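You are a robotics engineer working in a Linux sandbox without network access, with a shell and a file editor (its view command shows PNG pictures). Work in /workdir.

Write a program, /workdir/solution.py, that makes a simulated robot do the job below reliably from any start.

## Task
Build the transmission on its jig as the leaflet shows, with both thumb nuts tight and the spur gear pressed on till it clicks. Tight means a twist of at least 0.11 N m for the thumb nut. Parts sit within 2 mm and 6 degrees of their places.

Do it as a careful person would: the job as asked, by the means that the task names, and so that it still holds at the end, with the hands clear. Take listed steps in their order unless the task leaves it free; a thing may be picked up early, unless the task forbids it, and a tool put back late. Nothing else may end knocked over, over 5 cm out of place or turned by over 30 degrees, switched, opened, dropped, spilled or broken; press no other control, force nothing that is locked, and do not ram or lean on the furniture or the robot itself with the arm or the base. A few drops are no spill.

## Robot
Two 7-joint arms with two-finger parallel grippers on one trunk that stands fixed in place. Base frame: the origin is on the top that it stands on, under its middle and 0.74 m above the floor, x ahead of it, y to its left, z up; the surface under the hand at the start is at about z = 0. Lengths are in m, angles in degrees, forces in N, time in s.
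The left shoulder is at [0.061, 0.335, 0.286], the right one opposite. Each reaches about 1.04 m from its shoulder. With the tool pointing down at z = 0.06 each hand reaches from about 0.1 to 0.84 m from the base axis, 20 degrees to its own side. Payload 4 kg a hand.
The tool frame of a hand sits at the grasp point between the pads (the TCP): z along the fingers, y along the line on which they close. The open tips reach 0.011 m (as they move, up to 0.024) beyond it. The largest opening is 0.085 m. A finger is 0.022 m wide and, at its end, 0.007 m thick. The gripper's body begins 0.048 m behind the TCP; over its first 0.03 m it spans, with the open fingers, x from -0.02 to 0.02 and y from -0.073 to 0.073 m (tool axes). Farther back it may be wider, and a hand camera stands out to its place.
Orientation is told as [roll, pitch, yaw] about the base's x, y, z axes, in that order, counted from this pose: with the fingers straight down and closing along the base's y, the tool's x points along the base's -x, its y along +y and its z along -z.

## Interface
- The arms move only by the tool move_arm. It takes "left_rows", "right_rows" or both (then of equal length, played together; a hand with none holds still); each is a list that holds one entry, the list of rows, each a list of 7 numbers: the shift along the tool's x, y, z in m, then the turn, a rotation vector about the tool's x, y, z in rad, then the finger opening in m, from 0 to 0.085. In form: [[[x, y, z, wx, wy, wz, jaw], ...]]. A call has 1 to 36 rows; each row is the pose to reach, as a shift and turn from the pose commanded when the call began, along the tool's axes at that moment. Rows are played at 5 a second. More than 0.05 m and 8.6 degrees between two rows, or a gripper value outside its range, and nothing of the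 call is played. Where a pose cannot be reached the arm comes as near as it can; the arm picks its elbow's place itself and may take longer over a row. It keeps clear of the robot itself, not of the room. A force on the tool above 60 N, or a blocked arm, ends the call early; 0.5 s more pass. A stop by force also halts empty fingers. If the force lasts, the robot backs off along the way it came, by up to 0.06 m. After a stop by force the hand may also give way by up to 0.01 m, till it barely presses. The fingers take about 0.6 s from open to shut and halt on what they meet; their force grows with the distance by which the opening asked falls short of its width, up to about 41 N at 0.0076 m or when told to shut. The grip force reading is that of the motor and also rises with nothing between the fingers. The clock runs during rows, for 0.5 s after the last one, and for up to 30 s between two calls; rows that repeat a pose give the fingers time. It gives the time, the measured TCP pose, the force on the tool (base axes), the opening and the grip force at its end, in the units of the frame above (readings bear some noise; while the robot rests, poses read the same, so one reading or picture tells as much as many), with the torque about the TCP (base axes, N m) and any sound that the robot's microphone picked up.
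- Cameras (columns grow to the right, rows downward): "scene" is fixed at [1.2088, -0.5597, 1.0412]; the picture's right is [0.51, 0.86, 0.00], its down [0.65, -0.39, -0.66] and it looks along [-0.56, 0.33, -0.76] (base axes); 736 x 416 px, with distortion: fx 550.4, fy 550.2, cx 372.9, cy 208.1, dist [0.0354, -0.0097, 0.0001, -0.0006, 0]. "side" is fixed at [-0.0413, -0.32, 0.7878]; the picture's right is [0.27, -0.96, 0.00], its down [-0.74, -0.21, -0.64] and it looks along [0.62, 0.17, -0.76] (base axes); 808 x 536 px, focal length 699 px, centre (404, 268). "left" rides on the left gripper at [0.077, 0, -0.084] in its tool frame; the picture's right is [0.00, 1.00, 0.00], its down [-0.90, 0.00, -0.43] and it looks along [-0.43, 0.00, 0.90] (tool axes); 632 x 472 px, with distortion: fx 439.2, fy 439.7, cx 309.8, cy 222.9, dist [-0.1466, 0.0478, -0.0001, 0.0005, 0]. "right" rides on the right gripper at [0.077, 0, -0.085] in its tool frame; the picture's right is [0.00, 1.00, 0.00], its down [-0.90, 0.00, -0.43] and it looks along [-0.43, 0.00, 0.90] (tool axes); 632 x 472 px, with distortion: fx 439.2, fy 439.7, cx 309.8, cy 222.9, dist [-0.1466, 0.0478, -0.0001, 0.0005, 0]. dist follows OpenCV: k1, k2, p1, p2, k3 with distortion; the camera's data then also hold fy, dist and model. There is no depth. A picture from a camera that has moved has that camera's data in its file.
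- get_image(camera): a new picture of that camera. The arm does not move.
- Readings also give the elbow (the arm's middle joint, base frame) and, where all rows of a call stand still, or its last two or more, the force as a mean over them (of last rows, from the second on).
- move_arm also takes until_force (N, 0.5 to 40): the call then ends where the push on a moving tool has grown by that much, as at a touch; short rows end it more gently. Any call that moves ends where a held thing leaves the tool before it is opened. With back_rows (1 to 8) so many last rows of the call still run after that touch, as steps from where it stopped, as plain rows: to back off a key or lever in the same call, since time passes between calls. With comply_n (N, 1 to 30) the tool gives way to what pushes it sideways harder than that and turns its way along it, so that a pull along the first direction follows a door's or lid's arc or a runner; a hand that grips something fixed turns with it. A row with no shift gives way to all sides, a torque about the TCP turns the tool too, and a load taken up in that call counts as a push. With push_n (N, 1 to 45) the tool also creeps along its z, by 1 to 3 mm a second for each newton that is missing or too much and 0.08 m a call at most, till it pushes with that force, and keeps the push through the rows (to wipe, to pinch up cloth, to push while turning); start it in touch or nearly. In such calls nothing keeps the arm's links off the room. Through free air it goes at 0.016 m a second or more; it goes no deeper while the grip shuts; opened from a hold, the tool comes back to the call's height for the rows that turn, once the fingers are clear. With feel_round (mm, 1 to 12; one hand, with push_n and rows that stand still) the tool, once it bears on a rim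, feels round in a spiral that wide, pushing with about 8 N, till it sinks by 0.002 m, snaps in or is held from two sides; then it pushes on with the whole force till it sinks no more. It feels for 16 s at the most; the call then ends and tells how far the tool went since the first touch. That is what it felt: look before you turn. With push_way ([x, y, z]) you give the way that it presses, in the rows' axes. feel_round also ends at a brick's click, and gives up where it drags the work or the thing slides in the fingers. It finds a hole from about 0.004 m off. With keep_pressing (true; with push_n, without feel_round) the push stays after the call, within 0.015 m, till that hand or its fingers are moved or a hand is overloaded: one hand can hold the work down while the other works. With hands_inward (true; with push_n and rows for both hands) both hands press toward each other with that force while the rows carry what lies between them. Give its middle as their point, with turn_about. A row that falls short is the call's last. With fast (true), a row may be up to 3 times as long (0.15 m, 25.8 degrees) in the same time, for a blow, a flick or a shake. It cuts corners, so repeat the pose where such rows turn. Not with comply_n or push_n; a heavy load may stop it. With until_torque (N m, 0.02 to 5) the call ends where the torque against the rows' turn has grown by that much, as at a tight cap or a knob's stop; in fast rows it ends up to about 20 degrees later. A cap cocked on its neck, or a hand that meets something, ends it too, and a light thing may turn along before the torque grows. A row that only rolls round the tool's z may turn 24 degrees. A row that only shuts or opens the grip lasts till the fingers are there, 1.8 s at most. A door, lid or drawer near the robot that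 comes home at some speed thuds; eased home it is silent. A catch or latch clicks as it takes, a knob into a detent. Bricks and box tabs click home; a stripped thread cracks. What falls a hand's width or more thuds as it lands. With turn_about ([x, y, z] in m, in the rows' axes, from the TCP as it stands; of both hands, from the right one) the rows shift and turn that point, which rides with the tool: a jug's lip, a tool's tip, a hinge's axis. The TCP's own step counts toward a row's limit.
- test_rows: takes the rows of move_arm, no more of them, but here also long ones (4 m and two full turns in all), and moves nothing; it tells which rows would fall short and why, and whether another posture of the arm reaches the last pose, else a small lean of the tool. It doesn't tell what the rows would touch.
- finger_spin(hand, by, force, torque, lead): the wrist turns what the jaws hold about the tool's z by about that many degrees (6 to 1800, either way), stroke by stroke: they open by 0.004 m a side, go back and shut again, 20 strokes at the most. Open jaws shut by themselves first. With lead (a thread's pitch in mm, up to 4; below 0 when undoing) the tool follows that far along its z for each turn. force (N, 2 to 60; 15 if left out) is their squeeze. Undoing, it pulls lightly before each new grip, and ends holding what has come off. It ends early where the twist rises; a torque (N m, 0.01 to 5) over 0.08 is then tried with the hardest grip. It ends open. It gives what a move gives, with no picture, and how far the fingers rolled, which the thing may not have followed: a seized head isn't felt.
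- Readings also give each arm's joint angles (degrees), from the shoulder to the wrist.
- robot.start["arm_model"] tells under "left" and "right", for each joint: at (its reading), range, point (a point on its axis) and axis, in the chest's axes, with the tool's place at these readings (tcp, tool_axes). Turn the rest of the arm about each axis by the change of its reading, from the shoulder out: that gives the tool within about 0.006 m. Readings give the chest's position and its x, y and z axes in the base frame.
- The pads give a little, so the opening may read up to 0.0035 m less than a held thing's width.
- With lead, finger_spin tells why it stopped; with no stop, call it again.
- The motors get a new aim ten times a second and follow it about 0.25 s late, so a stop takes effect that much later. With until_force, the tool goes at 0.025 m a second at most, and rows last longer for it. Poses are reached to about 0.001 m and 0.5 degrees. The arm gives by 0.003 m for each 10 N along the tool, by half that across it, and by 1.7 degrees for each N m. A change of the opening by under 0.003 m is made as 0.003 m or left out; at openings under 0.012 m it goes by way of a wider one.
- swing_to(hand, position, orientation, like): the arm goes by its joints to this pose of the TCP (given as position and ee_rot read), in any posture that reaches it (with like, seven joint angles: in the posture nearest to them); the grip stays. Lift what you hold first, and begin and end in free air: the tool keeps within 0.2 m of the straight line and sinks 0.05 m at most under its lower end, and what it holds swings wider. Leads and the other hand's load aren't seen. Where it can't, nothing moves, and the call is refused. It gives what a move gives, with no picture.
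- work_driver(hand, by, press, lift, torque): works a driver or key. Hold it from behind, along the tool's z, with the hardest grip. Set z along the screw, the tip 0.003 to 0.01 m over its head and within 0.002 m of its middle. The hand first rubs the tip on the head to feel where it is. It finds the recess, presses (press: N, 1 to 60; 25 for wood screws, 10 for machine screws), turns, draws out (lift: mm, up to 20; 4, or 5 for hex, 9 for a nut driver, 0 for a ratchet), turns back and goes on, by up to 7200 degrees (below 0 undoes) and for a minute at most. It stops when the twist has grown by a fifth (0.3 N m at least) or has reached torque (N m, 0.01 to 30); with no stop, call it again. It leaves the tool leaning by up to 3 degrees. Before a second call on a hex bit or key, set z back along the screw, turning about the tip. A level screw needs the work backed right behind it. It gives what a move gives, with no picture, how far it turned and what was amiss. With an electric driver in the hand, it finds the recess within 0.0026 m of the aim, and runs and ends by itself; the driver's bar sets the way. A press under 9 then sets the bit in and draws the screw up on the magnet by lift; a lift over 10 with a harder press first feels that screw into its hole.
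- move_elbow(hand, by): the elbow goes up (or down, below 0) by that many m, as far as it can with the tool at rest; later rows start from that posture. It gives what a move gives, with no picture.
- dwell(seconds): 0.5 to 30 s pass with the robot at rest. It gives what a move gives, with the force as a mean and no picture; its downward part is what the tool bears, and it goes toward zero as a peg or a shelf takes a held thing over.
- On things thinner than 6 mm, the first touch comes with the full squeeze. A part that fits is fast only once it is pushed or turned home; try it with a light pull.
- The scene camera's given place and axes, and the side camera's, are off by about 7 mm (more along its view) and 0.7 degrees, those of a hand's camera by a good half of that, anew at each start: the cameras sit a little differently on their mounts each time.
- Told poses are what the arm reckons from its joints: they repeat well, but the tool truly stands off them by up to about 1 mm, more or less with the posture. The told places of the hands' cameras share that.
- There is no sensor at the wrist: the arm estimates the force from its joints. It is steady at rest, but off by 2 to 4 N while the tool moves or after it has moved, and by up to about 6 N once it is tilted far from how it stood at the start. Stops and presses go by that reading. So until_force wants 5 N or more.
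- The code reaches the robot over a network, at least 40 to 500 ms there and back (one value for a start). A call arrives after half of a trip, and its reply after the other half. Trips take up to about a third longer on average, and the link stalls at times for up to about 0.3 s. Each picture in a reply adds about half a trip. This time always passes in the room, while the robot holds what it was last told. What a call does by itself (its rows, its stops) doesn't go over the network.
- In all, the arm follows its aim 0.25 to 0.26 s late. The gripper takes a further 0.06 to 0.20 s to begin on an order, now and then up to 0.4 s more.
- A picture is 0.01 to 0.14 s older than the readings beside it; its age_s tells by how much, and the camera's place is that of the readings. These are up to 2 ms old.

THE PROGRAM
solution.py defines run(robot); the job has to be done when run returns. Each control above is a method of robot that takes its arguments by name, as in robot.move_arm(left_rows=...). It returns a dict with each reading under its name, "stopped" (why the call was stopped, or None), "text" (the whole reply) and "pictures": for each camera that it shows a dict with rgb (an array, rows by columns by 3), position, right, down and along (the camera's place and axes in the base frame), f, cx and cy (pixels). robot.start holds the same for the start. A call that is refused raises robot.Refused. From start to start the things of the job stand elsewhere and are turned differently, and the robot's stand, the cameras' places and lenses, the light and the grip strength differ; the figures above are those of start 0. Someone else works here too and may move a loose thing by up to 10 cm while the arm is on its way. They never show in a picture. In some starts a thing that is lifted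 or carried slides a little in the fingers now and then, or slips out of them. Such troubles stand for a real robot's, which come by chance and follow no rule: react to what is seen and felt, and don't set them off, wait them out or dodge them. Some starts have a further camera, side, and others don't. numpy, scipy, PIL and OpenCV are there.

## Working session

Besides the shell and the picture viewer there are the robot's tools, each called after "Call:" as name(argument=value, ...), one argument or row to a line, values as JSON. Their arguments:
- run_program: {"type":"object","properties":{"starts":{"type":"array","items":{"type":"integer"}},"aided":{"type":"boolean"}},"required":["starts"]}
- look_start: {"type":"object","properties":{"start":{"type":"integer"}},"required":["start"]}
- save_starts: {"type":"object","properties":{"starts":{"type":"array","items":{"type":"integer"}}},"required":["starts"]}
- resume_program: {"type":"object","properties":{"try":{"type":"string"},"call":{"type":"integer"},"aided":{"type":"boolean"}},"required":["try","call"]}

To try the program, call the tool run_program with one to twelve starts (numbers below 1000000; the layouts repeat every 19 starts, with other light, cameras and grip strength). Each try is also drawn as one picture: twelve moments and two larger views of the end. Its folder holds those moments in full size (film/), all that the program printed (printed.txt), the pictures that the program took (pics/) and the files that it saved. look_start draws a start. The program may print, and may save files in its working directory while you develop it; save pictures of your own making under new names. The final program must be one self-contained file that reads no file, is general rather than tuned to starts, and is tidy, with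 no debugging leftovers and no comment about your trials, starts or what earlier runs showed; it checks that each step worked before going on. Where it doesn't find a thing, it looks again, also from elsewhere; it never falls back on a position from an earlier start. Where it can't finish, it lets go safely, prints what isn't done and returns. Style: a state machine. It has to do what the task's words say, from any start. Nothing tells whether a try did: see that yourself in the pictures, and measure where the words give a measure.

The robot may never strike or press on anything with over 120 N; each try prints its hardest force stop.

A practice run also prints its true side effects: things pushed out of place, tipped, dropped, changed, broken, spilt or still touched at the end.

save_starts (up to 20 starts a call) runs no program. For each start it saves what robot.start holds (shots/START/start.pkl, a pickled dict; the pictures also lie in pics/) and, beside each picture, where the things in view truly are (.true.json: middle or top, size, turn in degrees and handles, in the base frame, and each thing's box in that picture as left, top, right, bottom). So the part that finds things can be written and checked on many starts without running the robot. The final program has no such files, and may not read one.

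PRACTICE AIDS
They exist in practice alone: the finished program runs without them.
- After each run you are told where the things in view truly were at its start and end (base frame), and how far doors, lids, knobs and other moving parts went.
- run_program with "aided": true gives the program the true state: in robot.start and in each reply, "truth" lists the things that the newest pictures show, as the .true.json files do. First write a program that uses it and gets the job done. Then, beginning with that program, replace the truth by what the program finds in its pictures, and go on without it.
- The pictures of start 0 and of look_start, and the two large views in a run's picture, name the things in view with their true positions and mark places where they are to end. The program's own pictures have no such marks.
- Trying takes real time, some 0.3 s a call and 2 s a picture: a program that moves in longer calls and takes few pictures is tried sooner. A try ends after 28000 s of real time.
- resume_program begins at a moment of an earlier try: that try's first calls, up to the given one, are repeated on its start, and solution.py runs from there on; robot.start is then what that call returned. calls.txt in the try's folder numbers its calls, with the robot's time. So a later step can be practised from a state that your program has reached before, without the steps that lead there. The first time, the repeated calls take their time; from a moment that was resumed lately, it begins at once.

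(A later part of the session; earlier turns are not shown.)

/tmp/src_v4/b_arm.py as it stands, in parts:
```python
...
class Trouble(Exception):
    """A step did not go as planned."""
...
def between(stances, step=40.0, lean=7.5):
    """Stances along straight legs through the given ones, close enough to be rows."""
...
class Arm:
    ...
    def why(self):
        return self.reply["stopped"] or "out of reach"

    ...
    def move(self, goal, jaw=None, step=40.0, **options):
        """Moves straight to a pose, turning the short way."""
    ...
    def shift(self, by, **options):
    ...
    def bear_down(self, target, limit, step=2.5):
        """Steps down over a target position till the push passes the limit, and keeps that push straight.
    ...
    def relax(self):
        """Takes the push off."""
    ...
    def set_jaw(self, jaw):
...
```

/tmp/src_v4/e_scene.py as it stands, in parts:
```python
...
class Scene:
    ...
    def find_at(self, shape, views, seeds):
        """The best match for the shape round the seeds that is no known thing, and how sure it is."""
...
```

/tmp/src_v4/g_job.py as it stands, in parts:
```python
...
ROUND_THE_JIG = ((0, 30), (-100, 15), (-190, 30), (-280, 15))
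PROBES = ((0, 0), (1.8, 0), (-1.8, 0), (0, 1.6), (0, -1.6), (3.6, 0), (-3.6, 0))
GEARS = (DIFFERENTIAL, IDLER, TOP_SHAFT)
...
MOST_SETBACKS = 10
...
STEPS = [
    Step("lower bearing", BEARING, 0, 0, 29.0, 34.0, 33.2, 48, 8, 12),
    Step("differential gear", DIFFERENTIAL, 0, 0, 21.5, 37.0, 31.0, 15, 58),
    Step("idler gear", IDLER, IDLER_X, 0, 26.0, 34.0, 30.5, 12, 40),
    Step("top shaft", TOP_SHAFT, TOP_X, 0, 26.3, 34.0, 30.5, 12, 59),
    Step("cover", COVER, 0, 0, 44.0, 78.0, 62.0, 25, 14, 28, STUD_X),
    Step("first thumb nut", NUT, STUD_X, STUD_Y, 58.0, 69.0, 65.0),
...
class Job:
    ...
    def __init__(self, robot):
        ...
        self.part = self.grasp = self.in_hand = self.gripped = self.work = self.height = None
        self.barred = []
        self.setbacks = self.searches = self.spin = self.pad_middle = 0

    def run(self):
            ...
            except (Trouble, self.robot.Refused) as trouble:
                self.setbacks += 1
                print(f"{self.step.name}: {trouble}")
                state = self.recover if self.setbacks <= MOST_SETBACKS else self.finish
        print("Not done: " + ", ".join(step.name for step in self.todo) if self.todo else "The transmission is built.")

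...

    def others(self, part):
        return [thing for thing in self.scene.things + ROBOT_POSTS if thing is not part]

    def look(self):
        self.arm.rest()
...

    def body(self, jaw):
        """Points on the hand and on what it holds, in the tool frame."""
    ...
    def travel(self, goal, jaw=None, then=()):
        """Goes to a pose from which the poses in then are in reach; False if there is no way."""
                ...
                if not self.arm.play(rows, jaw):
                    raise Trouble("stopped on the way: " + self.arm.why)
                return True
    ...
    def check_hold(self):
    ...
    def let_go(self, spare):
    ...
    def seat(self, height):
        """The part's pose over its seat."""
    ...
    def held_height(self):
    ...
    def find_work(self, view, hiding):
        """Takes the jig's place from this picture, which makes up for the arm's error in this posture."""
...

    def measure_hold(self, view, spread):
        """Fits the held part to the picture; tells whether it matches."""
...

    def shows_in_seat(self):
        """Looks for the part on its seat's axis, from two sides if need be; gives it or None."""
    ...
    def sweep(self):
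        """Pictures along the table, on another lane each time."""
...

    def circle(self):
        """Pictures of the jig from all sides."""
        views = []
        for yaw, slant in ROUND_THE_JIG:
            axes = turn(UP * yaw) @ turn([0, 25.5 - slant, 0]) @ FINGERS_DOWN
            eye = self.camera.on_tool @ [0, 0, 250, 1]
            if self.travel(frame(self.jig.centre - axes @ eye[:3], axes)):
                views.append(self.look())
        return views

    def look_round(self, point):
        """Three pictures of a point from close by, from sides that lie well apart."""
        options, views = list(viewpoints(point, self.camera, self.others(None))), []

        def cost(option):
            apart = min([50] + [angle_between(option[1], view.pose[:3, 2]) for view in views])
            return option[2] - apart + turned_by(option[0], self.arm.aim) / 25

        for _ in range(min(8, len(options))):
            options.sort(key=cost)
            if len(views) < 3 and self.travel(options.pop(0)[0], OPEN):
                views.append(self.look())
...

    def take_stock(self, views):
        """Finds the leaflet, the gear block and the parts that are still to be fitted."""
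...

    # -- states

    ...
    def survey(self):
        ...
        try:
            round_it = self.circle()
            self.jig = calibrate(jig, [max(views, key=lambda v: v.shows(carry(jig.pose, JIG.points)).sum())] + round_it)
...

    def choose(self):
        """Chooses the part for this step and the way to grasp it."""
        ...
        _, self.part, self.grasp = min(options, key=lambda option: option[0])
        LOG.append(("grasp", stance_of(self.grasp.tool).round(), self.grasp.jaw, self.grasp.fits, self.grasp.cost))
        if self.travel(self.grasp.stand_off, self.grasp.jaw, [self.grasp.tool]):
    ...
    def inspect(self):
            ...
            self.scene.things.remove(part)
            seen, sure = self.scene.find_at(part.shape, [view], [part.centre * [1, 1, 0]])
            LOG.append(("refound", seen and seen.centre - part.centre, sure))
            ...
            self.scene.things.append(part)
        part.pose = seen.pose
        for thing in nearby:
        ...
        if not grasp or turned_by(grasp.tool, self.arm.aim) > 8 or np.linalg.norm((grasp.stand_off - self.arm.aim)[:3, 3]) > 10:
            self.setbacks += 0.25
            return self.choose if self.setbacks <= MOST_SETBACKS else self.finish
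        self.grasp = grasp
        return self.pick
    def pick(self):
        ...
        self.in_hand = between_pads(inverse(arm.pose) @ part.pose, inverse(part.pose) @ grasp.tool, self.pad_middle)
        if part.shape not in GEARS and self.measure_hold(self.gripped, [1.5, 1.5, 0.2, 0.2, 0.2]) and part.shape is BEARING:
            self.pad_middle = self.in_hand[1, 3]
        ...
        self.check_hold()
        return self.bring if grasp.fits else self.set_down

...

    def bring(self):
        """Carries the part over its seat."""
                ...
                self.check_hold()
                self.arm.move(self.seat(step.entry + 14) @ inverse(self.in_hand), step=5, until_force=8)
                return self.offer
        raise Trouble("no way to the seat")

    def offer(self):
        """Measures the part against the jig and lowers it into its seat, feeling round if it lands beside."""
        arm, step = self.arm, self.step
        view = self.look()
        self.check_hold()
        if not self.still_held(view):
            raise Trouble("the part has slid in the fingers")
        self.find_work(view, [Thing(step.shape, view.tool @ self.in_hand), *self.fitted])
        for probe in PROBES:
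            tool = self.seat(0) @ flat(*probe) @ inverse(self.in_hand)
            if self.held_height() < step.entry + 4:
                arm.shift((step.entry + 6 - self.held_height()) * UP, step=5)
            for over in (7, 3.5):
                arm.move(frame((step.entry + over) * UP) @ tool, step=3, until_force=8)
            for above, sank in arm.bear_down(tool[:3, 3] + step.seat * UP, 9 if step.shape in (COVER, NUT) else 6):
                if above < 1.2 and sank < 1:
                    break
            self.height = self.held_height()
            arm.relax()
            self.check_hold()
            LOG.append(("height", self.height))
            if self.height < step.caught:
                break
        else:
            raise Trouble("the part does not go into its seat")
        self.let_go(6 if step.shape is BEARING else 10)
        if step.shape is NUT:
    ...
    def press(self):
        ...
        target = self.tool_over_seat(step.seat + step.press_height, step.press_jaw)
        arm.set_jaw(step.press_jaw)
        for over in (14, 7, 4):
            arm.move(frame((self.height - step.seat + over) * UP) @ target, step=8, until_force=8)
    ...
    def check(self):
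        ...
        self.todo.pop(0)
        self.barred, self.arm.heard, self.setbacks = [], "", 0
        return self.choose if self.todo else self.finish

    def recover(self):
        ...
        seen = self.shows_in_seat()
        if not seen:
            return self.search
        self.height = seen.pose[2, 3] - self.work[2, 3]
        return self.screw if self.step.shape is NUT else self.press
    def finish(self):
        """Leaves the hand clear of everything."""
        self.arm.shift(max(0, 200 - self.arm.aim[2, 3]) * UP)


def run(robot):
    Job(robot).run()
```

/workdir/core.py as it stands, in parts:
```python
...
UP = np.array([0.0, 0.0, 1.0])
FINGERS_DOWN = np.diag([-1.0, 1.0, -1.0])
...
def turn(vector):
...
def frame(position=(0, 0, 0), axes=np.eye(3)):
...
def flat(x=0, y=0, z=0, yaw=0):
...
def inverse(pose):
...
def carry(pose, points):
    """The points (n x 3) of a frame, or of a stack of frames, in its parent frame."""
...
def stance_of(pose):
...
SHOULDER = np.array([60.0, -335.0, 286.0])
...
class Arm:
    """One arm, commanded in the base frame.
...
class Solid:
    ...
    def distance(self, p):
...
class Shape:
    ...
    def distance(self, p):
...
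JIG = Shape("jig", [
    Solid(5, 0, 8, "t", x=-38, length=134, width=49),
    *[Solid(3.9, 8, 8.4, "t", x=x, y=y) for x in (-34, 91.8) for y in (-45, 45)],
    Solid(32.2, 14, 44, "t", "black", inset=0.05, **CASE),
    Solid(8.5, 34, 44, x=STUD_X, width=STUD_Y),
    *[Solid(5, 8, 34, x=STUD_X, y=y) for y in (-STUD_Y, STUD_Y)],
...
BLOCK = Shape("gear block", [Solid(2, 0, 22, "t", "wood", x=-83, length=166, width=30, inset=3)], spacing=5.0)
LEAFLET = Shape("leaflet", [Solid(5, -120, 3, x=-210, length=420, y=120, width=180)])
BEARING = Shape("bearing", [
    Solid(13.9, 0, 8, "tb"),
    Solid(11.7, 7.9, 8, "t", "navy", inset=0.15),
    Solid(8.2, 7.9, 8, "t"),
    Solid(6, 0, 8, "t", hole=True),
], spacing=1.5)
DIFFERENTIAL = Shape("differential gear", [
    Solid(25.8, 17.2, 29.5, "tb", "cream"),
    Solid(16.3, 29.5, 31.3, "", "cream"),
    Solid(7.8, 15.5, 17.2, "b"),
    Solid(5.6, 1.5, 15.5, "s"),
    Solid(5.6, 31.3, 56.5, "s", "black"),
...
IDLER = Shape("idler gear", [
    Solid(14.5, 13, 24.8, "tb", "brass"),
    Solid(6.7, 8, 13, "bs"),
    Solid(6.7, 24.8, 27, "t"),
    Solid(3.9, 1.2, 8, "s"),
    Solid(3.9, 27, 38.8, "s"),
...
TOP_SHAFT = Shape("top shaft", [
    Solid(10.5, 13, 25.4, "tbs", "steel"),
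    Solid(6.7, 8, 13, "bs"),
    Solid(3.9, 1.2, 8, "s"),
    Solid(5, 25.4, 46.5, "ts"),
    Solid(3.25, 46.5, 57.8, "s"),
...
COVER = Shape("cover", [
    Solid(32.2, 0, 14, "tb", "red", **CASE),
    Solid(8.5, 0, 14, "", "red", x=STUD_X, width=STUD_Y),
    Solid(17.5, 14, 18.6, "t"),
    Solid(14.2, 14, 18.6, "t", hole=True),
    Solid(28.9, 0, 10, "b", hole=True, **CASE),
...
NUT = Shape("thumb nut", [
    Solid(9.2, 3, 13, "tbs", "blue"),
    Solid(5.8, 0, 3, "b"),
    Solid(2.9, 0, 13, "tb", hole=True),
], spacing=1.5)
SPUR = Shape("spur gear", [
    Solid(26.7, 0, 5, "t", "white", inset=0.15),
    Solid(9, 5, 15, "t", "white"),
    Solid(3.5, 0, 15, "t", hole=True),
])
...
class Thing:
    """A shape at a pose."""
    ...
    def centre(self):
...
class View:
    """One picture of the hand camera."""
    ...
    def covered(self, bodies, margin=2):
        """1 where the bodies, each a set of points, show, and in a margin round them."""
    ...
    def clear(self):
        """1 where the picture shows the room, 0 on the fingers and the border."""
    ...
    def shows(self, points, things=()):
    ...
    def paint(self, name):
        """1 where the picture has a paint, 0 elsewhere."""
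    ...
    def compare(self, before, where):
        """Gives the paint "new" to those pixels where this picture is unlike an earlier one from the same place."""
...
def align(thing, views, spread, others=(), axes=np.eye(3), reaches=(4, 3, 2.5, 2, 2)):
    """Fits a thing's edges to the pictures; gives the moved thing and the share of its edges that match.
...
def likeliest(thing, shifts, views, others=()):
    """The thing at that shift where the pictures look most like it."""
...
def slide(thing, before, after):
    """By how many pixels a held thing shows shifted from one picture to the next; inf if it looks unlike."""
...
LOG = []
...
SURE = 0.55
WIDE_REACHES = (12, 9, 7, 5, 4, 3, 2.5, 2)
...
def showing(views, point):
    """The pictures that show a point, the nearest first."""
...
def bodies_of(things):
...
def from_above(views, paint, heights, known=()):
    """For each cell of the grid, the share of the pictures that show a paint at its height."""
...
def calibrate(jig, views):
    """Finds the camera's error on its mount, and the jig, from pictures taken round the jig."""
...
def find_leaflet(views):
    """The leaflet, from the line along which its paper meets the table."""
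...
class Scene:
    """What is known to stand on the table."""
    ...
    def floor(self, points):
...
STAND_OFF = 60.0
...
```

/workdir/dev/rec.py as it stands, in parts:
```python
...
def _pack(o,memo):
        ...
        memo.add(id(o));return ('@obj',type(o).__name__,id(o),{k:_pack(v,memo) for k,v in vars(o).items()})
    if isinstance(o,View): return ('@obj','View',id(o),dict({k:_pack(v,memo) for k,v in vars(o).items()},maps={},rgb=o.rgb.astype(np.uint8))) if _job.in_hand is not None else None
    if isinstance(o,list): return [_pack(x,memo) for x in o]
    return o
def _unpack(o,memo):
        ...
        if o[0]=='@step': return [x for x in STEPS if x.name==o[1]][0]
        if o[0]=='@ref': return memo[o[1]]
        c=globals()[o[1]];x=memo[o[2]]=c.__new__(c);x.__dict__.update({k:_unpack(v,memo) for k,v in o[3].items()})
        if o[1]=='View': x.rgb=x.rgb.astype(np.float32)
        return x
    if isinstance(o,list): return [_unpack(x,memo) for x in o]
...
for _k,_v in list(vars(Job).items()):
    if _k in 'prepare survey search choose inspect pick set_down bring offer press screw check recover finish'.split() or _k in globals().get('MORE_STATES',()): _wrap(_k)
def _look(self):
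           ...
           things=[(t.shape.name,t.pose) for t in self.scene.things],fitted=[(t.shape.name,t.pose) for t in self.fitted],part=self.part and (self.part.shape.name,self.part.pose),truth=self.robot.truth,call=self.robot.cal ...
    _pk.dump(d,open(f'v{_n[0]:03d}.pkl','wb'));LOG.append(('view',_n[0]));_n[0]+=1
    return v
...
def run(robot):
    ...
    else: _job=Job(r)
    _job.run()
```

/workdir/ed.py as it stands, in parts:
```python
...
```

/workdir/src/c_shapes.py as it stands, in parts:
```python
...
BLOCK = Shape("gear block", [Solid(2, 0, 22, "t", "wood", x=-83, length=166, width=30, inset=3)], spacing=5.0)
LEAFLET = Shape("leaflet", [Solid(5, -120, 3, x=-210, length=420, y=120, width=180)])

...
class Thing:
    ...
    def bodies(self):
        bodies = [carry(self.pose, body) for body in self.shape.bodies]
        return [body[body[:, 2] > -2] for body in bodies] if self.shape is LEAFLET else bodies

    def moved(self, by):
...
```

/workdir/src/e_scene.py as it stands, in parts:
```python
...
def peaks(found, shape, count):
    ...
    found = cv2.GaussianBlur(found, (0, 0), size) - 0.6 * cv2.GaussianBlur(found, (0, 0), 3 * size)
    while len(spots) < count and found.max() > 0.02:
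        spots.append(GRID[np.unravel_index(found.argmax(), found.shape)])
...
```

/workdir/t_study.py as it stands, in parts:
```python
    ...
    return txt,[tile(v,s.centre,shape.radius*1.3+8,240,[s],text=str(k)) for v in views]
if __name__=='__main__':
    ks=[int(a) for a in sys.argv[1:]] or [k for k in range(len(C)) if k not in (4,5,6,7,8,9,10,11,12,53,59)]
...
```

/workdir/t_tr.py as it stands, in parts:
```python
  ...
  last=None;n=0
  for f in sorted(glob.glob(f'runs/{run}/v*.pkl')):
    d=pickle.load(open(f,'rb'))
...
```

```bash
cd /workdir && python3 - <<'EOF'
from ed import *
G='src/g_job.py'
sub(G,'PROBES = ((0, 0), (1.8, 0), (-1.8, 0), (0, 1.6), (0, -1.6), (3.6, 0), (-3.6, 0))',
 'PROBES = ((0, 0), (1.6, 0), (-1.6, 0), (0, 1), (0, -1), (1.6, 1), (-1.6, -1), (1.6, -1), (-1.6, 1), (3.2, 0), (-3.2, 0))')
sub(G,'44.0, 78.0, 62.0, 25','44.0, 78.0, 50.0, 25')
sub(G,'''        self.barred = []
        self.setbacks = self.searches = self.spin = self.pad_middle = 0
''','''        self.views, self.first_round, self.barred, self.bare = [], [], [], None
        self.setbacks = self.searches = self.probes = self.presses = self.spin = self.pad_middle = 0
''')
sub(G,'''    def look(self):''','''    def missing(self):
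        """The shapes of the parts still to be fitted whose places are not known, the easiest to find first."""
        shapes = [step.shape for step in self.todo]
        for thing in self.scene.things:
            if thing.shape in shapes and thing not in self.fitted:
                shapes.remove(thing.shape)
        return sorted(shapes, key=lambda shape: (shape is TOP_SHAFT, -shape.radius))

    def look(self):''')
between(G,'    def measure_hold(self','    def shows_in_seat(','''    def measure_hold(self, view, slid):
        """Fits the held part to the picture, across the tool or, if it slid, along it; tells whether it matches."""
        shape, axes, fits = self.part.shape, view.tool[:3, :3], []
        shifts = np.array(list(product(np.arange(-4, 4.1, 0.5), (-0.5, 0, 0.5), [0])))[:, ::-1 if slid else 1] @ axes.T
        if shape is COVER:
            spread = [1.5, 0.5, 2, 1, 3, 3] if slid else [1.5, 1.5, 0.2, 0.2, 0.2, 3]
            turns, reaches = product([0], *[(-4, -2, 0, 2, 4) if slid else [0]] * 2), WIDE_REACHES[3 * slid:]
        else:
            spread = [0.3, 0.3, 2, 0.3, 1, 0.01] if slid else [1.5, 1.5, 0.2, 0.2, 0.2, 0.01]
            turns, reaches = [(0, 0, 0)], WIDE_REACHES[4:]
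        for by in turns:
            guess = likeliest(Thing(shape, view.tool @ frame(axes=turn(by)) @ self.in_hand), shifts, [view])
            fits.append(align(guess, [view], spread, axes=axes, reaches=reaches))
        seen, match = max(fits, key=lambda fit: fit[1])
        LOG.append(("hold", (inverse(view.tool) @ seen.pose - self.in_hand)[:3, 3], turned_by(seen.pose, view.tool @ self.in_hand), match))
        if match < (0.8 if slid and shape is COVER else 0.7):
            return False
        self.in_hand = inverse(view.tool) @ seen.pose
        return True

    def still_held(self, view):
        """Whether the part's place in the fingers is still known, after taking up a slide."""
        slid = slide(Thing(self.part.shape, self.gripped.tool @ self.in_hand), self.gripped, view)
        LOG.append(("slid", slid))
        if self.part.shape in GEARS:
            return slid < 7
        return slid < 1 or self.measure_hold(view, True)

''')
between(G,'    def circle(self):','    def look_round(','''    def circle(self):
        """Pictures of the jig from all sides."""
        views = []
        for yaw, slant in ROUND_THE_JIG:
            axes = turn(UP * yaw) @ turn([0, 25.5 - slant, 0]) @ FINGERS_DOWN
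            eye = self.camera.on_tool @ [0, 0, 250, 1]
            if self.travel(frame(self.jig.centre - axes @ eye[:3], axes)):
                views.append(self.look())
        return views

    def circle_again(self):
        """The same pictures of the jig as at first, with what is new on it marked."""
        views = []
        for before in self.first_round:
            if self.travel(before.tool):
                view = self.look()
                view.compare(before, view.covered(self.jig.bodies) * (1 - view.covered(bodies_of(self.fitted), 3)))
                views.append(view)
        return views

''')
between(G,'    def take_stock(self','    # -- states','''    def locate(self, shape, spot, views=()):
        """Looks for a part from close by; tells whether it lies there, and notes how."""
        spot = spot * [1, 1, 0] + (self.scene.floor(spot) + 15) * UP
        views = self.look_round(spot) + [view for view in showing(views, spot) if view.paint("new").any() and self.jig.distance(spot[None])[0] < 25]
        thing, sure = self.scene.study(shape, views, spot) if len(views) > 1 else (None, 0.0)
        LOG.append(("located", shape.name, spot, thing and thing.centre, thing and thing.tilt, sure))
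        if sure > 0.45:
            self.scene.things.append(thing)
        return sure > 0.45

    def take_stock(self, views):
        """Finds the leaflet and the gear block, and keeps those parts that still lie where they lay."""
        parts = [thing for thing in self.scene.things if thing.shape in PINCHES and thing not in self.fitted]
        leaflet = find_leaflet(views)
        self.scene.things = [self.jig, *self.fitted, *parts] + [leaflet] * bool(leaflet)
        for part in parts:
            seen, sure = self.scene.settle(part, showing(views, part.centre)[:5], [part])
            LOG.append(("kept", part.shape.name, seen.centre - part.centre, sure))
            if sure < 0.45 or np.linalg.norm(seen.centre - part.centre) > 3:
                self.scene.things.remove(part)
        block, sure = self.scene.find(BLOCK, views)
        self.scene.things += [block] * (sure > 0.4)
        self.views, self.bare, self.barred = views, from_above(views, "table", 0.0) > 0.5, []

''')
between(G,'            round_it = self.circle()','    def choose(self):','''            self.first_round = self.circle()
            fullest = max(views, key=lambda view: view.shows(carry(jig.pose, JIG.points)).sum())
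            self.jig = calibrate(jig, [fullest] + self.first_round)
        except Trouble:
            self.jig = None
            raise
        self.work = self.jig.pose
        self.take_stock(views + self.first_round)
        for shape in self.missing():
            part, sure = self.scene.find(shape, self.views)
            LOG.append(("stock", shape.name, part and part.centre, sure))
            self.scene.things += [part] * (sure > SURE)
        return self.study

    def search(self):
        """Looks the whole table over again."""
        self.take_stock(self.sweep() + self.circle_again())
        return self.study

    def study(self):
        """Follows up the leads to the parts that are missing, which may have fallen over."""
        for shape in self.missing():
            any(self.locate(shape, spot, self.views) for spot in self.scene.leads(shape, self.views))
        return self.choose

''')
sub(G,'self.grasp.jaw, self.grasp.fits, self.grasp.cost','self.grasp.width, self.grasp.jaw, self.grasp.left, self.grasp.cost')
between(G,'''            seen, sure = self.scene.find_at(''','        part.pose = seen.pose','''            if not self.locate(part.shape, part.centre):
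                raise Trouble("the part is not where it was")
            return self.retry(0.5, self.choose)
''')
sub(G,'''            self.setbacks += 0.25
            return self.choose if self.setbacks <= MOST_SETBACKS else self.finish
''','''            return self.retry(0.25, self.choose)
''')
sub(G,'''                self.setbacks += 1
                print(f"{self.step.name}: {trouble}")
                state = self.recover if self.setbacks <= MOST_SETBACKS else self.finish
''','''                print(f"{self.step.name}: {trouble}")
                state = self.retry(1, self.recover) if state != self.finish else None
''')
sub(G,'''    def others(self, part):''','''    def retry(self, setback, state):
        """The state, unless this step has had too many setbacks."""
        self.setbacks += setback
        return state if self.setbacks <= MOST_SETBACKS else self.finish

    def others(self, part):''')
sub(G,'''self.measure_hold(self.gripped, [1.5, 1.5, 0.2, 0.2, 0.2]) and part.shape is BEARING:''','''grasp.left < 0 and self.measure_hold(self.gripped, False) and part.shape is BEARING:''')
between(G,'        return self.bring if grasp.fits','    def bring(self):','''        return self.bring if grasp.left < 0 else self.retry(0.25, self.set_down)

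    def set_down(self):
        """Sets the part down on a free spot, as upright as it can, to take it again with a better grasp."""
        arm = self.arm
        options = set_downs(self.part.shape, self.in_hand, self.grasp.width, arm.aim, self.bare, self.others(None))
        for tool, lying in islice(options, 15):
            if self.travel(frame(45 * UP) @ tool, then=[tool]):
                break
        else:
            raise Trouble("no free spot to set the part down")
        self.check_hold()
        arm.move(frame(5 * UP) @ tool, step=5, until_force=6)
        list(arm.bear_down(tool[:3, 3], 2.5, 1.5))
        arm.relax()
        self.check_hold()
        LOG.append(("stood", stance_of(tool).round(), (arm.pose - tool)[:3, 3], Thing(lying.shape, tool @ self.in_hand).tilt))
        self.let_go(12)
        self.scene.things.append(lying)
        self.barred = []
        arm.move(arm.aim @ frame((0, 0, -STAND_OFF)), step=15)
        return self.choose

''')
sub(G,'''                self.arm.move(self.seat(step.entry + 14) @ inverse(self.in_hand), step=5, until_force=8)
                return self.offer
''','''                self.probes = 0
                return self.offer
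''')
between(G,'    def offer(self):','        self.let_go(6 if','''    def offer(self):
        """Measures the part against the jig and lowers it into its seat; if it lands beside, tries the next spot."""
        arm, step = self.arm, self.step
        arm.move(self.seat(step.entry + 14) @ inverse(self.in_hand), step=5, until_force=8)
        view = self.look()
        self.check_hold()
        if not self.still_held(view):
            raise Trouble("the part has slid in the fingers")
        self.find_work(view, [Thing(step.shape, view.tool @ self.in_hand), *self.fitted])
        tool = self.seat(0) @ flat(*PROBES[self.probes]) @ inverse(self.in_hand)
        for over in (7, 3.5):
            arm.move(frame((step.entry + over) * UP) @ tool, step=3, until_force=8)
        for above, sank in arm.bear_down(tool[:3, 3] + step.seat * UP, 5 if step.shape is COVER else 8):
            if above < 1.2 and sank < 1:
                break
        self.height = self.held_height()
        arm.relax()
        self.check_hold()
        LOG.append(("height", self.height))
        if self.height > step.caught:
            self.probes += 1
            arm.shift(max(0, step.entry + 6 - self.height) * UP, step=5)
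            if self.probes == len(PROBES):
                raise Trouble("the part does not go into its seat")
            return self.offer
''')
sub(G,'''        arm.set_jaw(step.press_jaw)
''','''        self.presses += 1
        arm.set_jaw(step.press_jaw)
''')
sub(G,'''        self.barred, self.arm.heard, self.setbacks = [], "", 0
''','''        self.barred, self.arm.heard, self.setbacks, self.presses = [], "", 0, 0
''')
sub(G,'''        if not seen:
            return self.search
''','''        if not seen or self.presses > 2:
            self.presses = 0
            return self.search
''')
sub(G,'''        """Leaves the hand clear of everything."""
''','''        """Puts down what the hand still holds and leaves it clear of everything."""
        if self.in_hand is not None:
            self.arm.shift(-self.arm.aim[2, 3] * UP, step=5, until_force=6)
            self.let_go(12)
''')
sub(G,'''raise Trouble("stopped on the way: " + self.arm.why)''','''raise Trouble(self.arm.why)''')
sub('src/b_arm.py','''return self.reply["stopped"] or "out of reach"''','''return (self.reply["stopped"] or "out of reach").split(";")[0]''')
EOF
cat > t_find.py <<'EOF'
# first-survey stock taking on recorded runs
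from fall import *
import sys,time
from multiprocessing import Pool
cv2.setNumThreads(1)
def one(run):
    fs=sorted(glob.glob(f'runs/{run}/v*.pkl'));vs=[]
    for n in range(len(fs)):
        v=load(run,n)
        if v.d['state']!='survey': last=v;break
        vs.append(v)
    for v in vs: v.camera=last.camera
    truth={}
    for v in vs:
        for t in v.d['truth'] or []: truth[(t['name'],tuple(np.round(t['centre'],2)))]=t
    sc=Scene();sc.things=[t for t in last.things if t.shape in (JIG,LEAFLET,BLOCK)];out=[];t0=time.time()
    for shape in sorted([s.shape for s in STEPS],key=lambda s:(s is TOP_SHAFT,-s.radius)):
        p,sure=sc.find(shape,vs)
        ts=[t for t in truth.values() if t['name']==NAMES[shape]]
        e=min([(np.linalg.norm(np.array(t['centre'])*1000-p.centre),t['tilt']) for t in ts] or [(99,0)]) if p else (99,0)
        s='%s %.2f'%(shape.name[:3],sure)+(' (e%.0f t%d)'%e if e[0]>2.5 or e[1] else '')
        if sure>SURE: sc.things.append(p)
        else:
            L=sc.leads(shape,vs);s+=' leads '+' '.join('%.0f'%min([np.linalg.norm(np.array(t['centre'][:2])*1000-l[:2]) for t in ts] or [99]) for l in L)
        out.append(s)
    return run+' '+' | '.join(out)+' %.0fs'%(time.time()-t0)
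if __name__=='__main__':
    runs=[r[5:] for p in sys.argv[1:] for r in sorted(glob.glob('runs/'+p))]
    for t in Pool(2).imap(one,runs): print(t,flush=True)
EOF
export OMP_NUM_THREADS=1 OPENBLAS_NUM_THREADS=1; python3 build.py && time python3 t_find.py '020_*' '021_*' '017_start14' 2>&1 | cut -c1-200 | head -70
```

```text
1704 lines
020_start0 cov 0.90 | dif 0.48 (e6 t41) leads 9 19 25 | spu 0.97 | idl 0.77 | bea 0.97 | bea 0.89 | thu 0.95 | thu 0.94 | top 0.51 (e225 t0) leads 211 360 367 18s
020_start1 cov 0.89 | dif 0.81 | spu 0.99 | idl 0.87 | bea 0.96 | bea 0.88 (e3 t0) | thu 0.94 | thu 0.93 | top 0.83 10s
020_start10 cov 0.87 | dif 0.83 | spu 0.83 | idl 0.79 | bea 0.94 | bea 0.93 | thu 0.90 | thu 0.84 | top 0.82 8s
020_start11 cov 0.90 | dif 0.83 | spu 0.99 | idl 0.79 | bea 0.97 | bea 0.95 | thu 0.94 | thu 0.88 | top 0.81 9s
020_start12 cov 0.91 | dif 0.95 | spu 0.98 | idl 0.77 | bea 0.97 | bea 0.95 | thu 0.98 | thu 0.85 | top 0.78 9s
020_start15 cov 0.89 | dif 0.78 | spu 1.00 | idl 0.83 | bea 0.93 | bea 0.91 | thu 0.94 | thu 0.89 | top 0.83 9s
020_start2 cov 0.87 | dif 0.85 | spu 1.00 | idl 0.81 | bea 0.98 | bea 0.97 | thu 0.93 | thu 0.85 | top 0.57 10s
020_start3 cov 0.88 | dif 0.87 | spu 0.98 | idl 0.74 | bea 0.97 | bea 0.97 | thu 0.88 | thu 0.88 | top 0.80 10s
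020_start4 cov 0.93 | dif 0.43 (e4 t41) leads 11 21 23 | spu 1.00 | idl 0.84 | bea 0.97 | bea 0.97 | thu 0.95 | thu 0.94 | top 0.44 (e427 t0) leads 167 311 158 24s
020_start5 cov 0.79 | dif 0.91 | spu 0.97 | idl 0.67 | bea 0.95 | bea 0.92 | thu 0.87 | thu 0.81 | top 0.77 9s
020_start6 cov 0.87 | dif 0.62 (e4 t41) | spu 0.98 | idl 0.82 | bea 0.96 | bea 0.94 | thu 0.96 | thu 0.94 | top 0.84 8s
020_start9 cov 0.87 | dif 0.90 | spu 0.95 | idl 0.78 | bea 0.94 | bea 0.87 | thu 0.96 | thu 0.89 | top 0.78 9s
021_start0 cov 0.92 | dif 0.46 (e5 t41) leads 9 19 25 | spu 0.96 | idl 0.78 | bea 0.97 | bea 0.88 | thu 0.95 | thu 0.94 | top 0.54 (e225 t0) leads 211 360 367 18s
021_start1 cov 0.89 | dif 0.82 | spu 0.98 | idl 0.91 | bea 0.97 | bea 0.90 | thu 0.93 | thu 0.92 | top 0.83 10s
021_start12 cov 0.92 | dif 0.96 | spu 0.97 | idl 0.77 | bea 0.97 | bea 0.95 | thu 0.96 | thu 0.83 | top 0.75 9s
021_start13 cov 0.87 | dif 0.85 | spu 0.96 | idl 0.78 | bea 0.94 | bea 0.93 | thu 0.93 | thu 0.88 | top 0.73 10s
021_start16 cov 0.92 | dif 0.89 | spu 0.97 | idl 0.83 | bea 0.96 | bea 0.96 | thu 0.96 | thu 0.94 | top 0.83 10s
021_start17 cov 0.89 | dif 0.79 | spu 0.98 | idl 0.50 (e5 t49) leads 4 183 170 | bea 0.96 | bea 0.82 | thu 0.91 | thu 0.80 | top 0.83 15s
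021_start2 cov 0.87 | dif 0.85 | spu 1.00 | idl 0.79 | bea 0.98 | bea 0.97 | thu 0.91 | thu 0.85 | top 0.65 10s
021_start3 cov 0.88 | dif 0.87 | spu 0.97 | idl 0.75 | bea 0.97 | bea 0.97 | thu 0.89 | thu 0.89 | top 0.81 10s
021_start4 cov 0.92 | dif 0.47 (e4 t41) leads 11 21 23 | spu 1.00 | idl 0.88 | bea 0.97 | bea 0.96 | thu 0.95 | thu 0.94 | top 0.44 (e448 t0) leads 167 311 158 25s
021_start5 cov 0.78 | dif 0.91 | spu 0.96 | idl 0.67 | bea 0.95 | bea 0.91 | thu 0.89 | thu 0.82 | top 0.77 9s
021_start7 cov 0.84 | dif 0.82 | spu 0.98 | idl 0.83 | bea 0.94 | bea 0.93 | thu 0.96 | thu 0.91 | top 0.72 9s
021_start8 cov 0.89 | dif 0.90 | spu 0.98 | idl 0.51 (e6 t49) leads 4 96 114 | bea 0.96 | bea 0.89 | thu 0.93 | thu 0.90 | top 0.82 13s
017_start14 cov 0.90 | dif 0.82 | spu 0.98 | idl 0.74 | bea 0.95 | bea 0.92 | thu 0.90 | thu 0.83 | top 0.79 9s
real	2m27.398s
user	4m47.087s
sys	0m1.110s
```

```bash
cd /workdir && cat > t_lead.py <<'EOF'
from fall import *
import sys,time
from multiprocessing import Pool
cv2.setNumThreads(1)
def one(run):
    fs=sorted(glob.glob(f'runs/{run}/v*.pkl'));vs=[]
    for n in range(len(fs)):
        v=load(run,n)
        if v.d['state']!='survey': last=v;break
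        vs.append(v)
    for v in vs: v.camera=last.camera
    out=[]
    for p in last.things:
        if p.shape not in PINCHES: continue
        sc=Scene();sc.things=[t for t in last.things if t is not p]
        L=sc.leads(p.shape,vs);d=[np.linalg.norm(p.centre[:2]-l[:2]) for l in L]
        if not d or d[0]>15: out.append(f'{p.shape.name[:3]} {p.centre[:2].round()} '+' '.join(f'{l[:2]}' for l in L))
    return run+' '+' | '.join(out)
if __name__=='__main__':
    runs=[r[5:] for p in sys.argv[1:] for r in sorted(glob.glob('runs/'+p))]
    for t in Pool(2).imap(one,runs): print(t,flush=True)
EOF
export OMP_NUM_THREADS=1 OPENBLAS_NUM_THREADS=1; time python3 t_lead.py '020_*' '021_start1[367]' '021_start[78]' '017_start14' 2>&1 | cut -c1-250 | head -70
```

```text
020_start0 bea [502.  32.] [1002.  256.] [982. 244.] [498.  32.] | bea [ 394. -228.] [1002.  256.] [982. 244.] [ 398. -232.] | top [ 456. -183.] [622. 136.] [642. 132.] [602. 136.]
020_start1 bea [ 732. -116.] [950. 252.] [1006.  248.] [970. 240.] | bea [393.  63.] [950. 252.] [1006.  248.] [970. 240.] | top [448.  36.] [606. 132.] [626. 132.] [586. 132.]
020_start10 spu [718. -71.] [634. 148.] [714. -68.] [654. 148.] | bea [217.  -7.] [1006.  256.] [986. 240.] [946. 256.] | bea [ 348. -132.] [1006.  256.] [986. 240.] [946. 256.] | top [ 519. -139.] [630. 140.] [650. 136.] [610. 136.]
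020_start11 bea [ 405. -192.] [906. 256.] [938. 248.] [970. 256.] | bea [ 307. -114.] [906. 256.] [938. 248.] [970. 256.] | top [488.  58.] [610. 108.] [630. 108.] [650. 104.]
020_start12 bea [554.  47.] [1006.  244.] [986. 240.] [558.  48.] | bea [ 549. -179.] [1006.  244.] [986. 240.] [ 550. -184.] | top [321.  47.] [626. 136.] [606. 132.] [646. 136.]
020_start15 bea [593.  19.] [910. 256.] [954. 256.] [934. 248.] | bea [522.  44.] [910. 256.] [954. 256.] [934. 248.] | top [450.  25.] [610. 112.] [630. 108.] [590. 112.]
020_start2 bea [554.  82.] [954. 256.] [974. 248.] [994. 252.] | bea [500.  37.] [954. 256.] [974. 248.] [994. 252.] | top [243. -79.] [614. 136.] [634. 136.] [654. 132.]
020_start3 top [704. -53.] [770.  88.] [790.  84.] [662.  84.]
020_start4 bea [ 324. -190.] [954. 256.] [974. 244.] [994. 252.] | bea [ 263. -216.] [954. 256.] [974. 244.] [994. 252.] | top [ 442. -128.] [606. 136.] [626. 132.] [586. 136.]
020_start5 bea [ 589. -169.] [986. 240.] [1006.  252.] [966. 236.] | bea [613.  28.] [986. 240.] [1006.  252.] [966. 236.] | top [712.  29.] [610. 120.] [630. 116.] [650. 108.]
020_start6 bea [ 299. -208.] [958. 256.] [1006.  256.] [986. 248.] | bea [660. -49.] [958. 256.] [1006.  256.] [986. 248.]
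020_start9 top [ 516. -168.] [770.  96.] [790.  92.] [ 518. -168.]
021_start13 top [623.  17.] [782. 124.] [802. 128.] [762. 124.]
021_start16 bea [508.  47.] [1006.  256.] [950. 256.] [986. 244.] | bea [412. -99.] [1006.  256.] [950. 256.] [986. 244.] | top [ 544. -186.] [618. 112.] [638. 112.] [ 546. -188.]
021_start17 bea [ 410. -107.] [958. 256.] [978. 248.] [998. 252.] | bea [ 404. -215.] [958. 256.] [978. 248.] [998. 252.] | top [ 434. -167.] [602. 120.] [622. 116.] [ 434. -168.]
021_start7 bea [686. -55.] [978. 244.] [998. 252.] [690. -52.] | bea [ 629. -181.] [978. 244.] [998. 252.] [ 634. -184.] | top [ 304. -109.] [610.  92.] [630.  92.] [ 302. -108.]
021_start8 bea [ 336. -214.] [954. 256.] [1006.  256.] [986. 244.] | bea [ 394. -261.] [954. 256.] [1006.  256.] [986. 244.] | top [392. -85.] [622. 132.] [642. 128.] [602. 132.]
017_start14 bea [ 457. -148.] [958. 256.] [978. 248.] [998. 256.] | bea [397.  47.] [958. 256.] [978. 248.] [998. 256.]
real	0m21.965s
user	0m42.497s
sys	0m0.740s
```

```bash
cd /workdir && cat > t_a.py <<'EOF'
from fall import *
ims=[]
for run in ('020_start0','020_start3'):
    vs=[load(run,n) for n in range(9)];last=load(run,9)
    for v in vs: v.camera=last.camera
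    sc=Scene();sc.things=[t for t in last.things if t.shape is not TOP_SHAFT]
    for v in (vs[2],vs[3]):
        im=(255*(v.rgb/255)**.8).astype(np.uint8);c=v.covered(bodies_of(sc.things),3)
        im[(c>0)&(cv2.erode(c,np.ones((3,3)))==0)]=(255,0,255);im[(v.paint('steel')*(1-c)*v.clear())>0]=(0,255,0);ims.append(im)
    m=sc.painted(TOP_SHAFT,vs,sc.things);ims.append(cv2.cvtColor(cv2.resize((m[::-1]*255).astype(np.uint8),(632,472),interpolation=cv2.INTER_NEAREST),cv2.COLOR_GRAY2RGB))
sheet(ims,3)
EOF
python3 t_a.py
```

```text
(no output)
```

View /workdir/v/a.png

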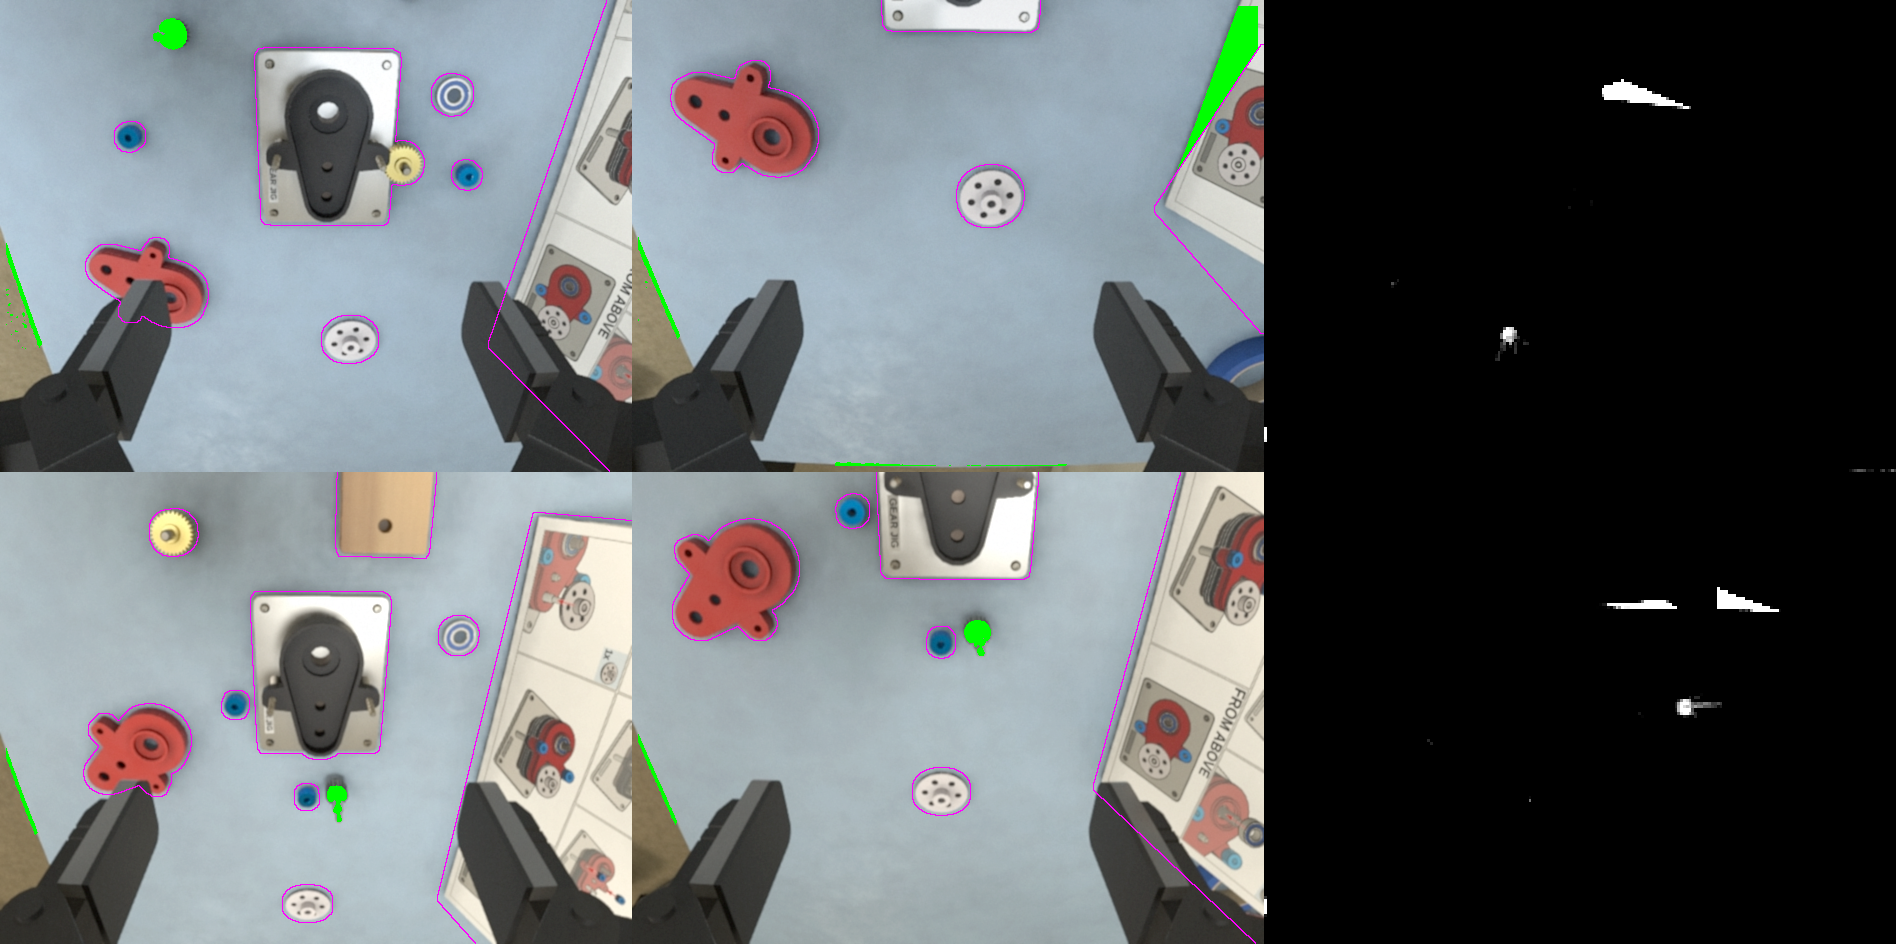

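```bash
cd /workdir && python3 - <<'EOF'
from ed import *
sub('src/c_shapes.py','y=120, width=180)])','y=150, width=150)])')
sub('src/c_shapes.py','''        bodies = [carry(self.pose, body) for body in self.shape.bodies]
        return [body[body[:, 2] > -2] for body in bodies] if self.shape is LEAFLET else bodies
''','''        return [carry(self.pose, body) for body in self.shape.bodies]
''')
sub('src/e_scene.py','''    while len(spots) < count''','''    found[np.linalg.norm(GRID - SHOULDER, axis=-1) > 1000] = 0
    while len(spots) < count''')
G='src/g_job.py'
sub(G,'''        for shape in self.missing():
            part, sure = self.scene.find(shape, self.views)
            LOG.append(("stock", shape.name, part and part.centre, sure))
            self.scene.things += [part] * (sure > SURE)
        return self.study
''','''        return self.study
''')
between(G,'    def study(self):','    def choose(self):','''    def study(self):
        """Finds the parts that are missing. Those that may have fallen over are looked at from close by."""
        for shape in self.missing():
            part, sure = self.scene.find(shape, self.views)
            LOG.append(("stock", shape.name, part and part.centre, sure))
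            if sure > 0.7 and self.part is None:
                self.scene.things.append(part)
                continue
            spots = self.scene.leads(shape, self.views)
            if sure > 0.4 and all(np.linalg.norm((spot - part.centre)[:2]) > 15 for spot in spots):
                spots.insert(0 if sure > 0.7 else len(spots), part.centre)
            if not any(self.locate(shape, spot, self.views) for spot in spots) and sure > 0.62:
                self.scene.things.append(part)
        return self.choose

''')
EOF
export OMP_NUM_THREADS=1 OPENBLAS_NUM_THREADS=1; python3 build.py; time python3 t_lead.py '020_*' '021_start1[367]' '021_start[78]' '017_start14' 2>&1 | cut -c1-250 | head -70
```

```text
1709 lines
020_start0 
020_start1 
020_start10 
020_start11 
020_start12 
020_start15 
020_start2 
020_start3 
020_start4 
020_start5 
020_start6 
020_start9 
021_start13 
021_start16 
021_start17 
021_start7 
021_start8 
017_start14 
real	0m21.699s
user	0m41.833s
sys	0m0.637s
```

```bash
cd /workdir && python3 - <<'EOF'
from ed import *
G='src/g_job.py'
sub(G,'''        for shape in self.missing():
            part, sure = self.scene.find(shape, self.views)''','''        untouched = self.part is None
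        for shape in self.missing():
            part, sure = self.scene.find(shape, self.views)''')
sub(G,'if sure > 0.7 and self.part is None:','if untouched and sure > 0.7:')
sub(G,'for spot in spots) and sure > 0.62:','for spot in spots) and untouched and sure > SURE:')
R='dev/rec.py'
sub(R,'''    if isinstance(o,View): return ('@obj','View',id(o),dict({k:_pack(v,memo) for k,v in vars(o).items()},maps={},rgb=o.rgb.astype(np.uint8))) if _job.in_hand is not None else None
''','''    if isinstance(o,View): return ('@view',o.run,o.n,_pack(o.camera,memo),np.packbits(o.maps['new']>0) if o.maps['new'].any() else None)
''')
sub(R,'''        if o[0]=='@ref':''','''        if o[0]=='@view':
            run=o[1] or RESUME[0];d=_pk.load(open(f'/workdir/runs/{run}/v{o[2]:03d}.pkl','rb'));v=View(_unpack(o[3],memo),d['pic'],d['tool'],d['gap']);v.run,v.n=run,o[2]
            if o[4] is not None: v.maps['new']=np.unpackbits(o[4]).reshape(v.rgb.shape[:2]).astype(np.float32)
            return v
        if o[0]=='@ref':''')
sub(R,'''        if o[1]=='View': x.rgb=x.rgb.astype(np.float32)
''','')
sub(R,'prepare survey search choose','prepare survey search study choose')
sub(R,"LOG.append(('view',_n[0]));_n[0]+=1","LOG.append(('view',_n[0]));v.run,v.n=None,_n[0];_n[0]+=1")
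sub(R,'''    _job.run()''','''    try: _job.run()
    except Exception as e:
        import traceback;_f.write('    CRASH '+traceback.format_exc());_f.flush();print('CRASH',repr(e)[:150])''')
sub(R,'''def run(robot):''','''_print=print
def print(*a): _print(' '.join(map(str,a))[:90])
def run(robot):''')
EOF
cat > dev/slip.py <<'EOF'
# practice only: open the fingers on the way, once for each step, to get fallen parts
_rng=np.random.default_rng();_done=set();_rows=Arm.rows;_play=Arm.play;_cut=[None]
def _r(self,poses,jaw):
    rows=_rows(self,poses,jaw)
    if _cut[0] is not None:
        for r in rows[_cut[0]:]: r[6]=min(85,_job.grasp.width+14)/1000
    return rows
def _p(self,poses,jaw=None,**o):
    j=_job
    if j and j.in_hand is not None and j._state=='bring' and j.step.name not in _done:
        _done.add(j.step.name)
        if _rng.random()<SLIP.get(j.step.shape,0):
            poses=poses[:20];poses=np.r_[poses,poses[-1:],poses[-1:]][:20];_cut[0]=int(_rng.integers(0,max(1,len(poses)-2)) if _rng.random()>OVER else max(0,len(poses)-4))
            LOG.append(('INJECT',_cut[0],len(poses),poses[_cut[0]][:3,3].round()))
            _play(self,poses,jaw,**o);_cut[0]=None
            _play(self,self.aim[None],0);return True
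    return _play(self,poses,jaw,**o)
Arm.rows=_r;Arm.play=_p
SLIP={BEARING:.5,DIFFERENTIAL:1,IDLER:1,TOP_SHAFT:1,COVER:.7,NUT:.7,SPUR:.7};OVER=.15
EOF
python3 build.py dev/rec.py dev/slip.py && python3 -c "import solution" && rm -f trace.txt
```

```text
1818 lines
```

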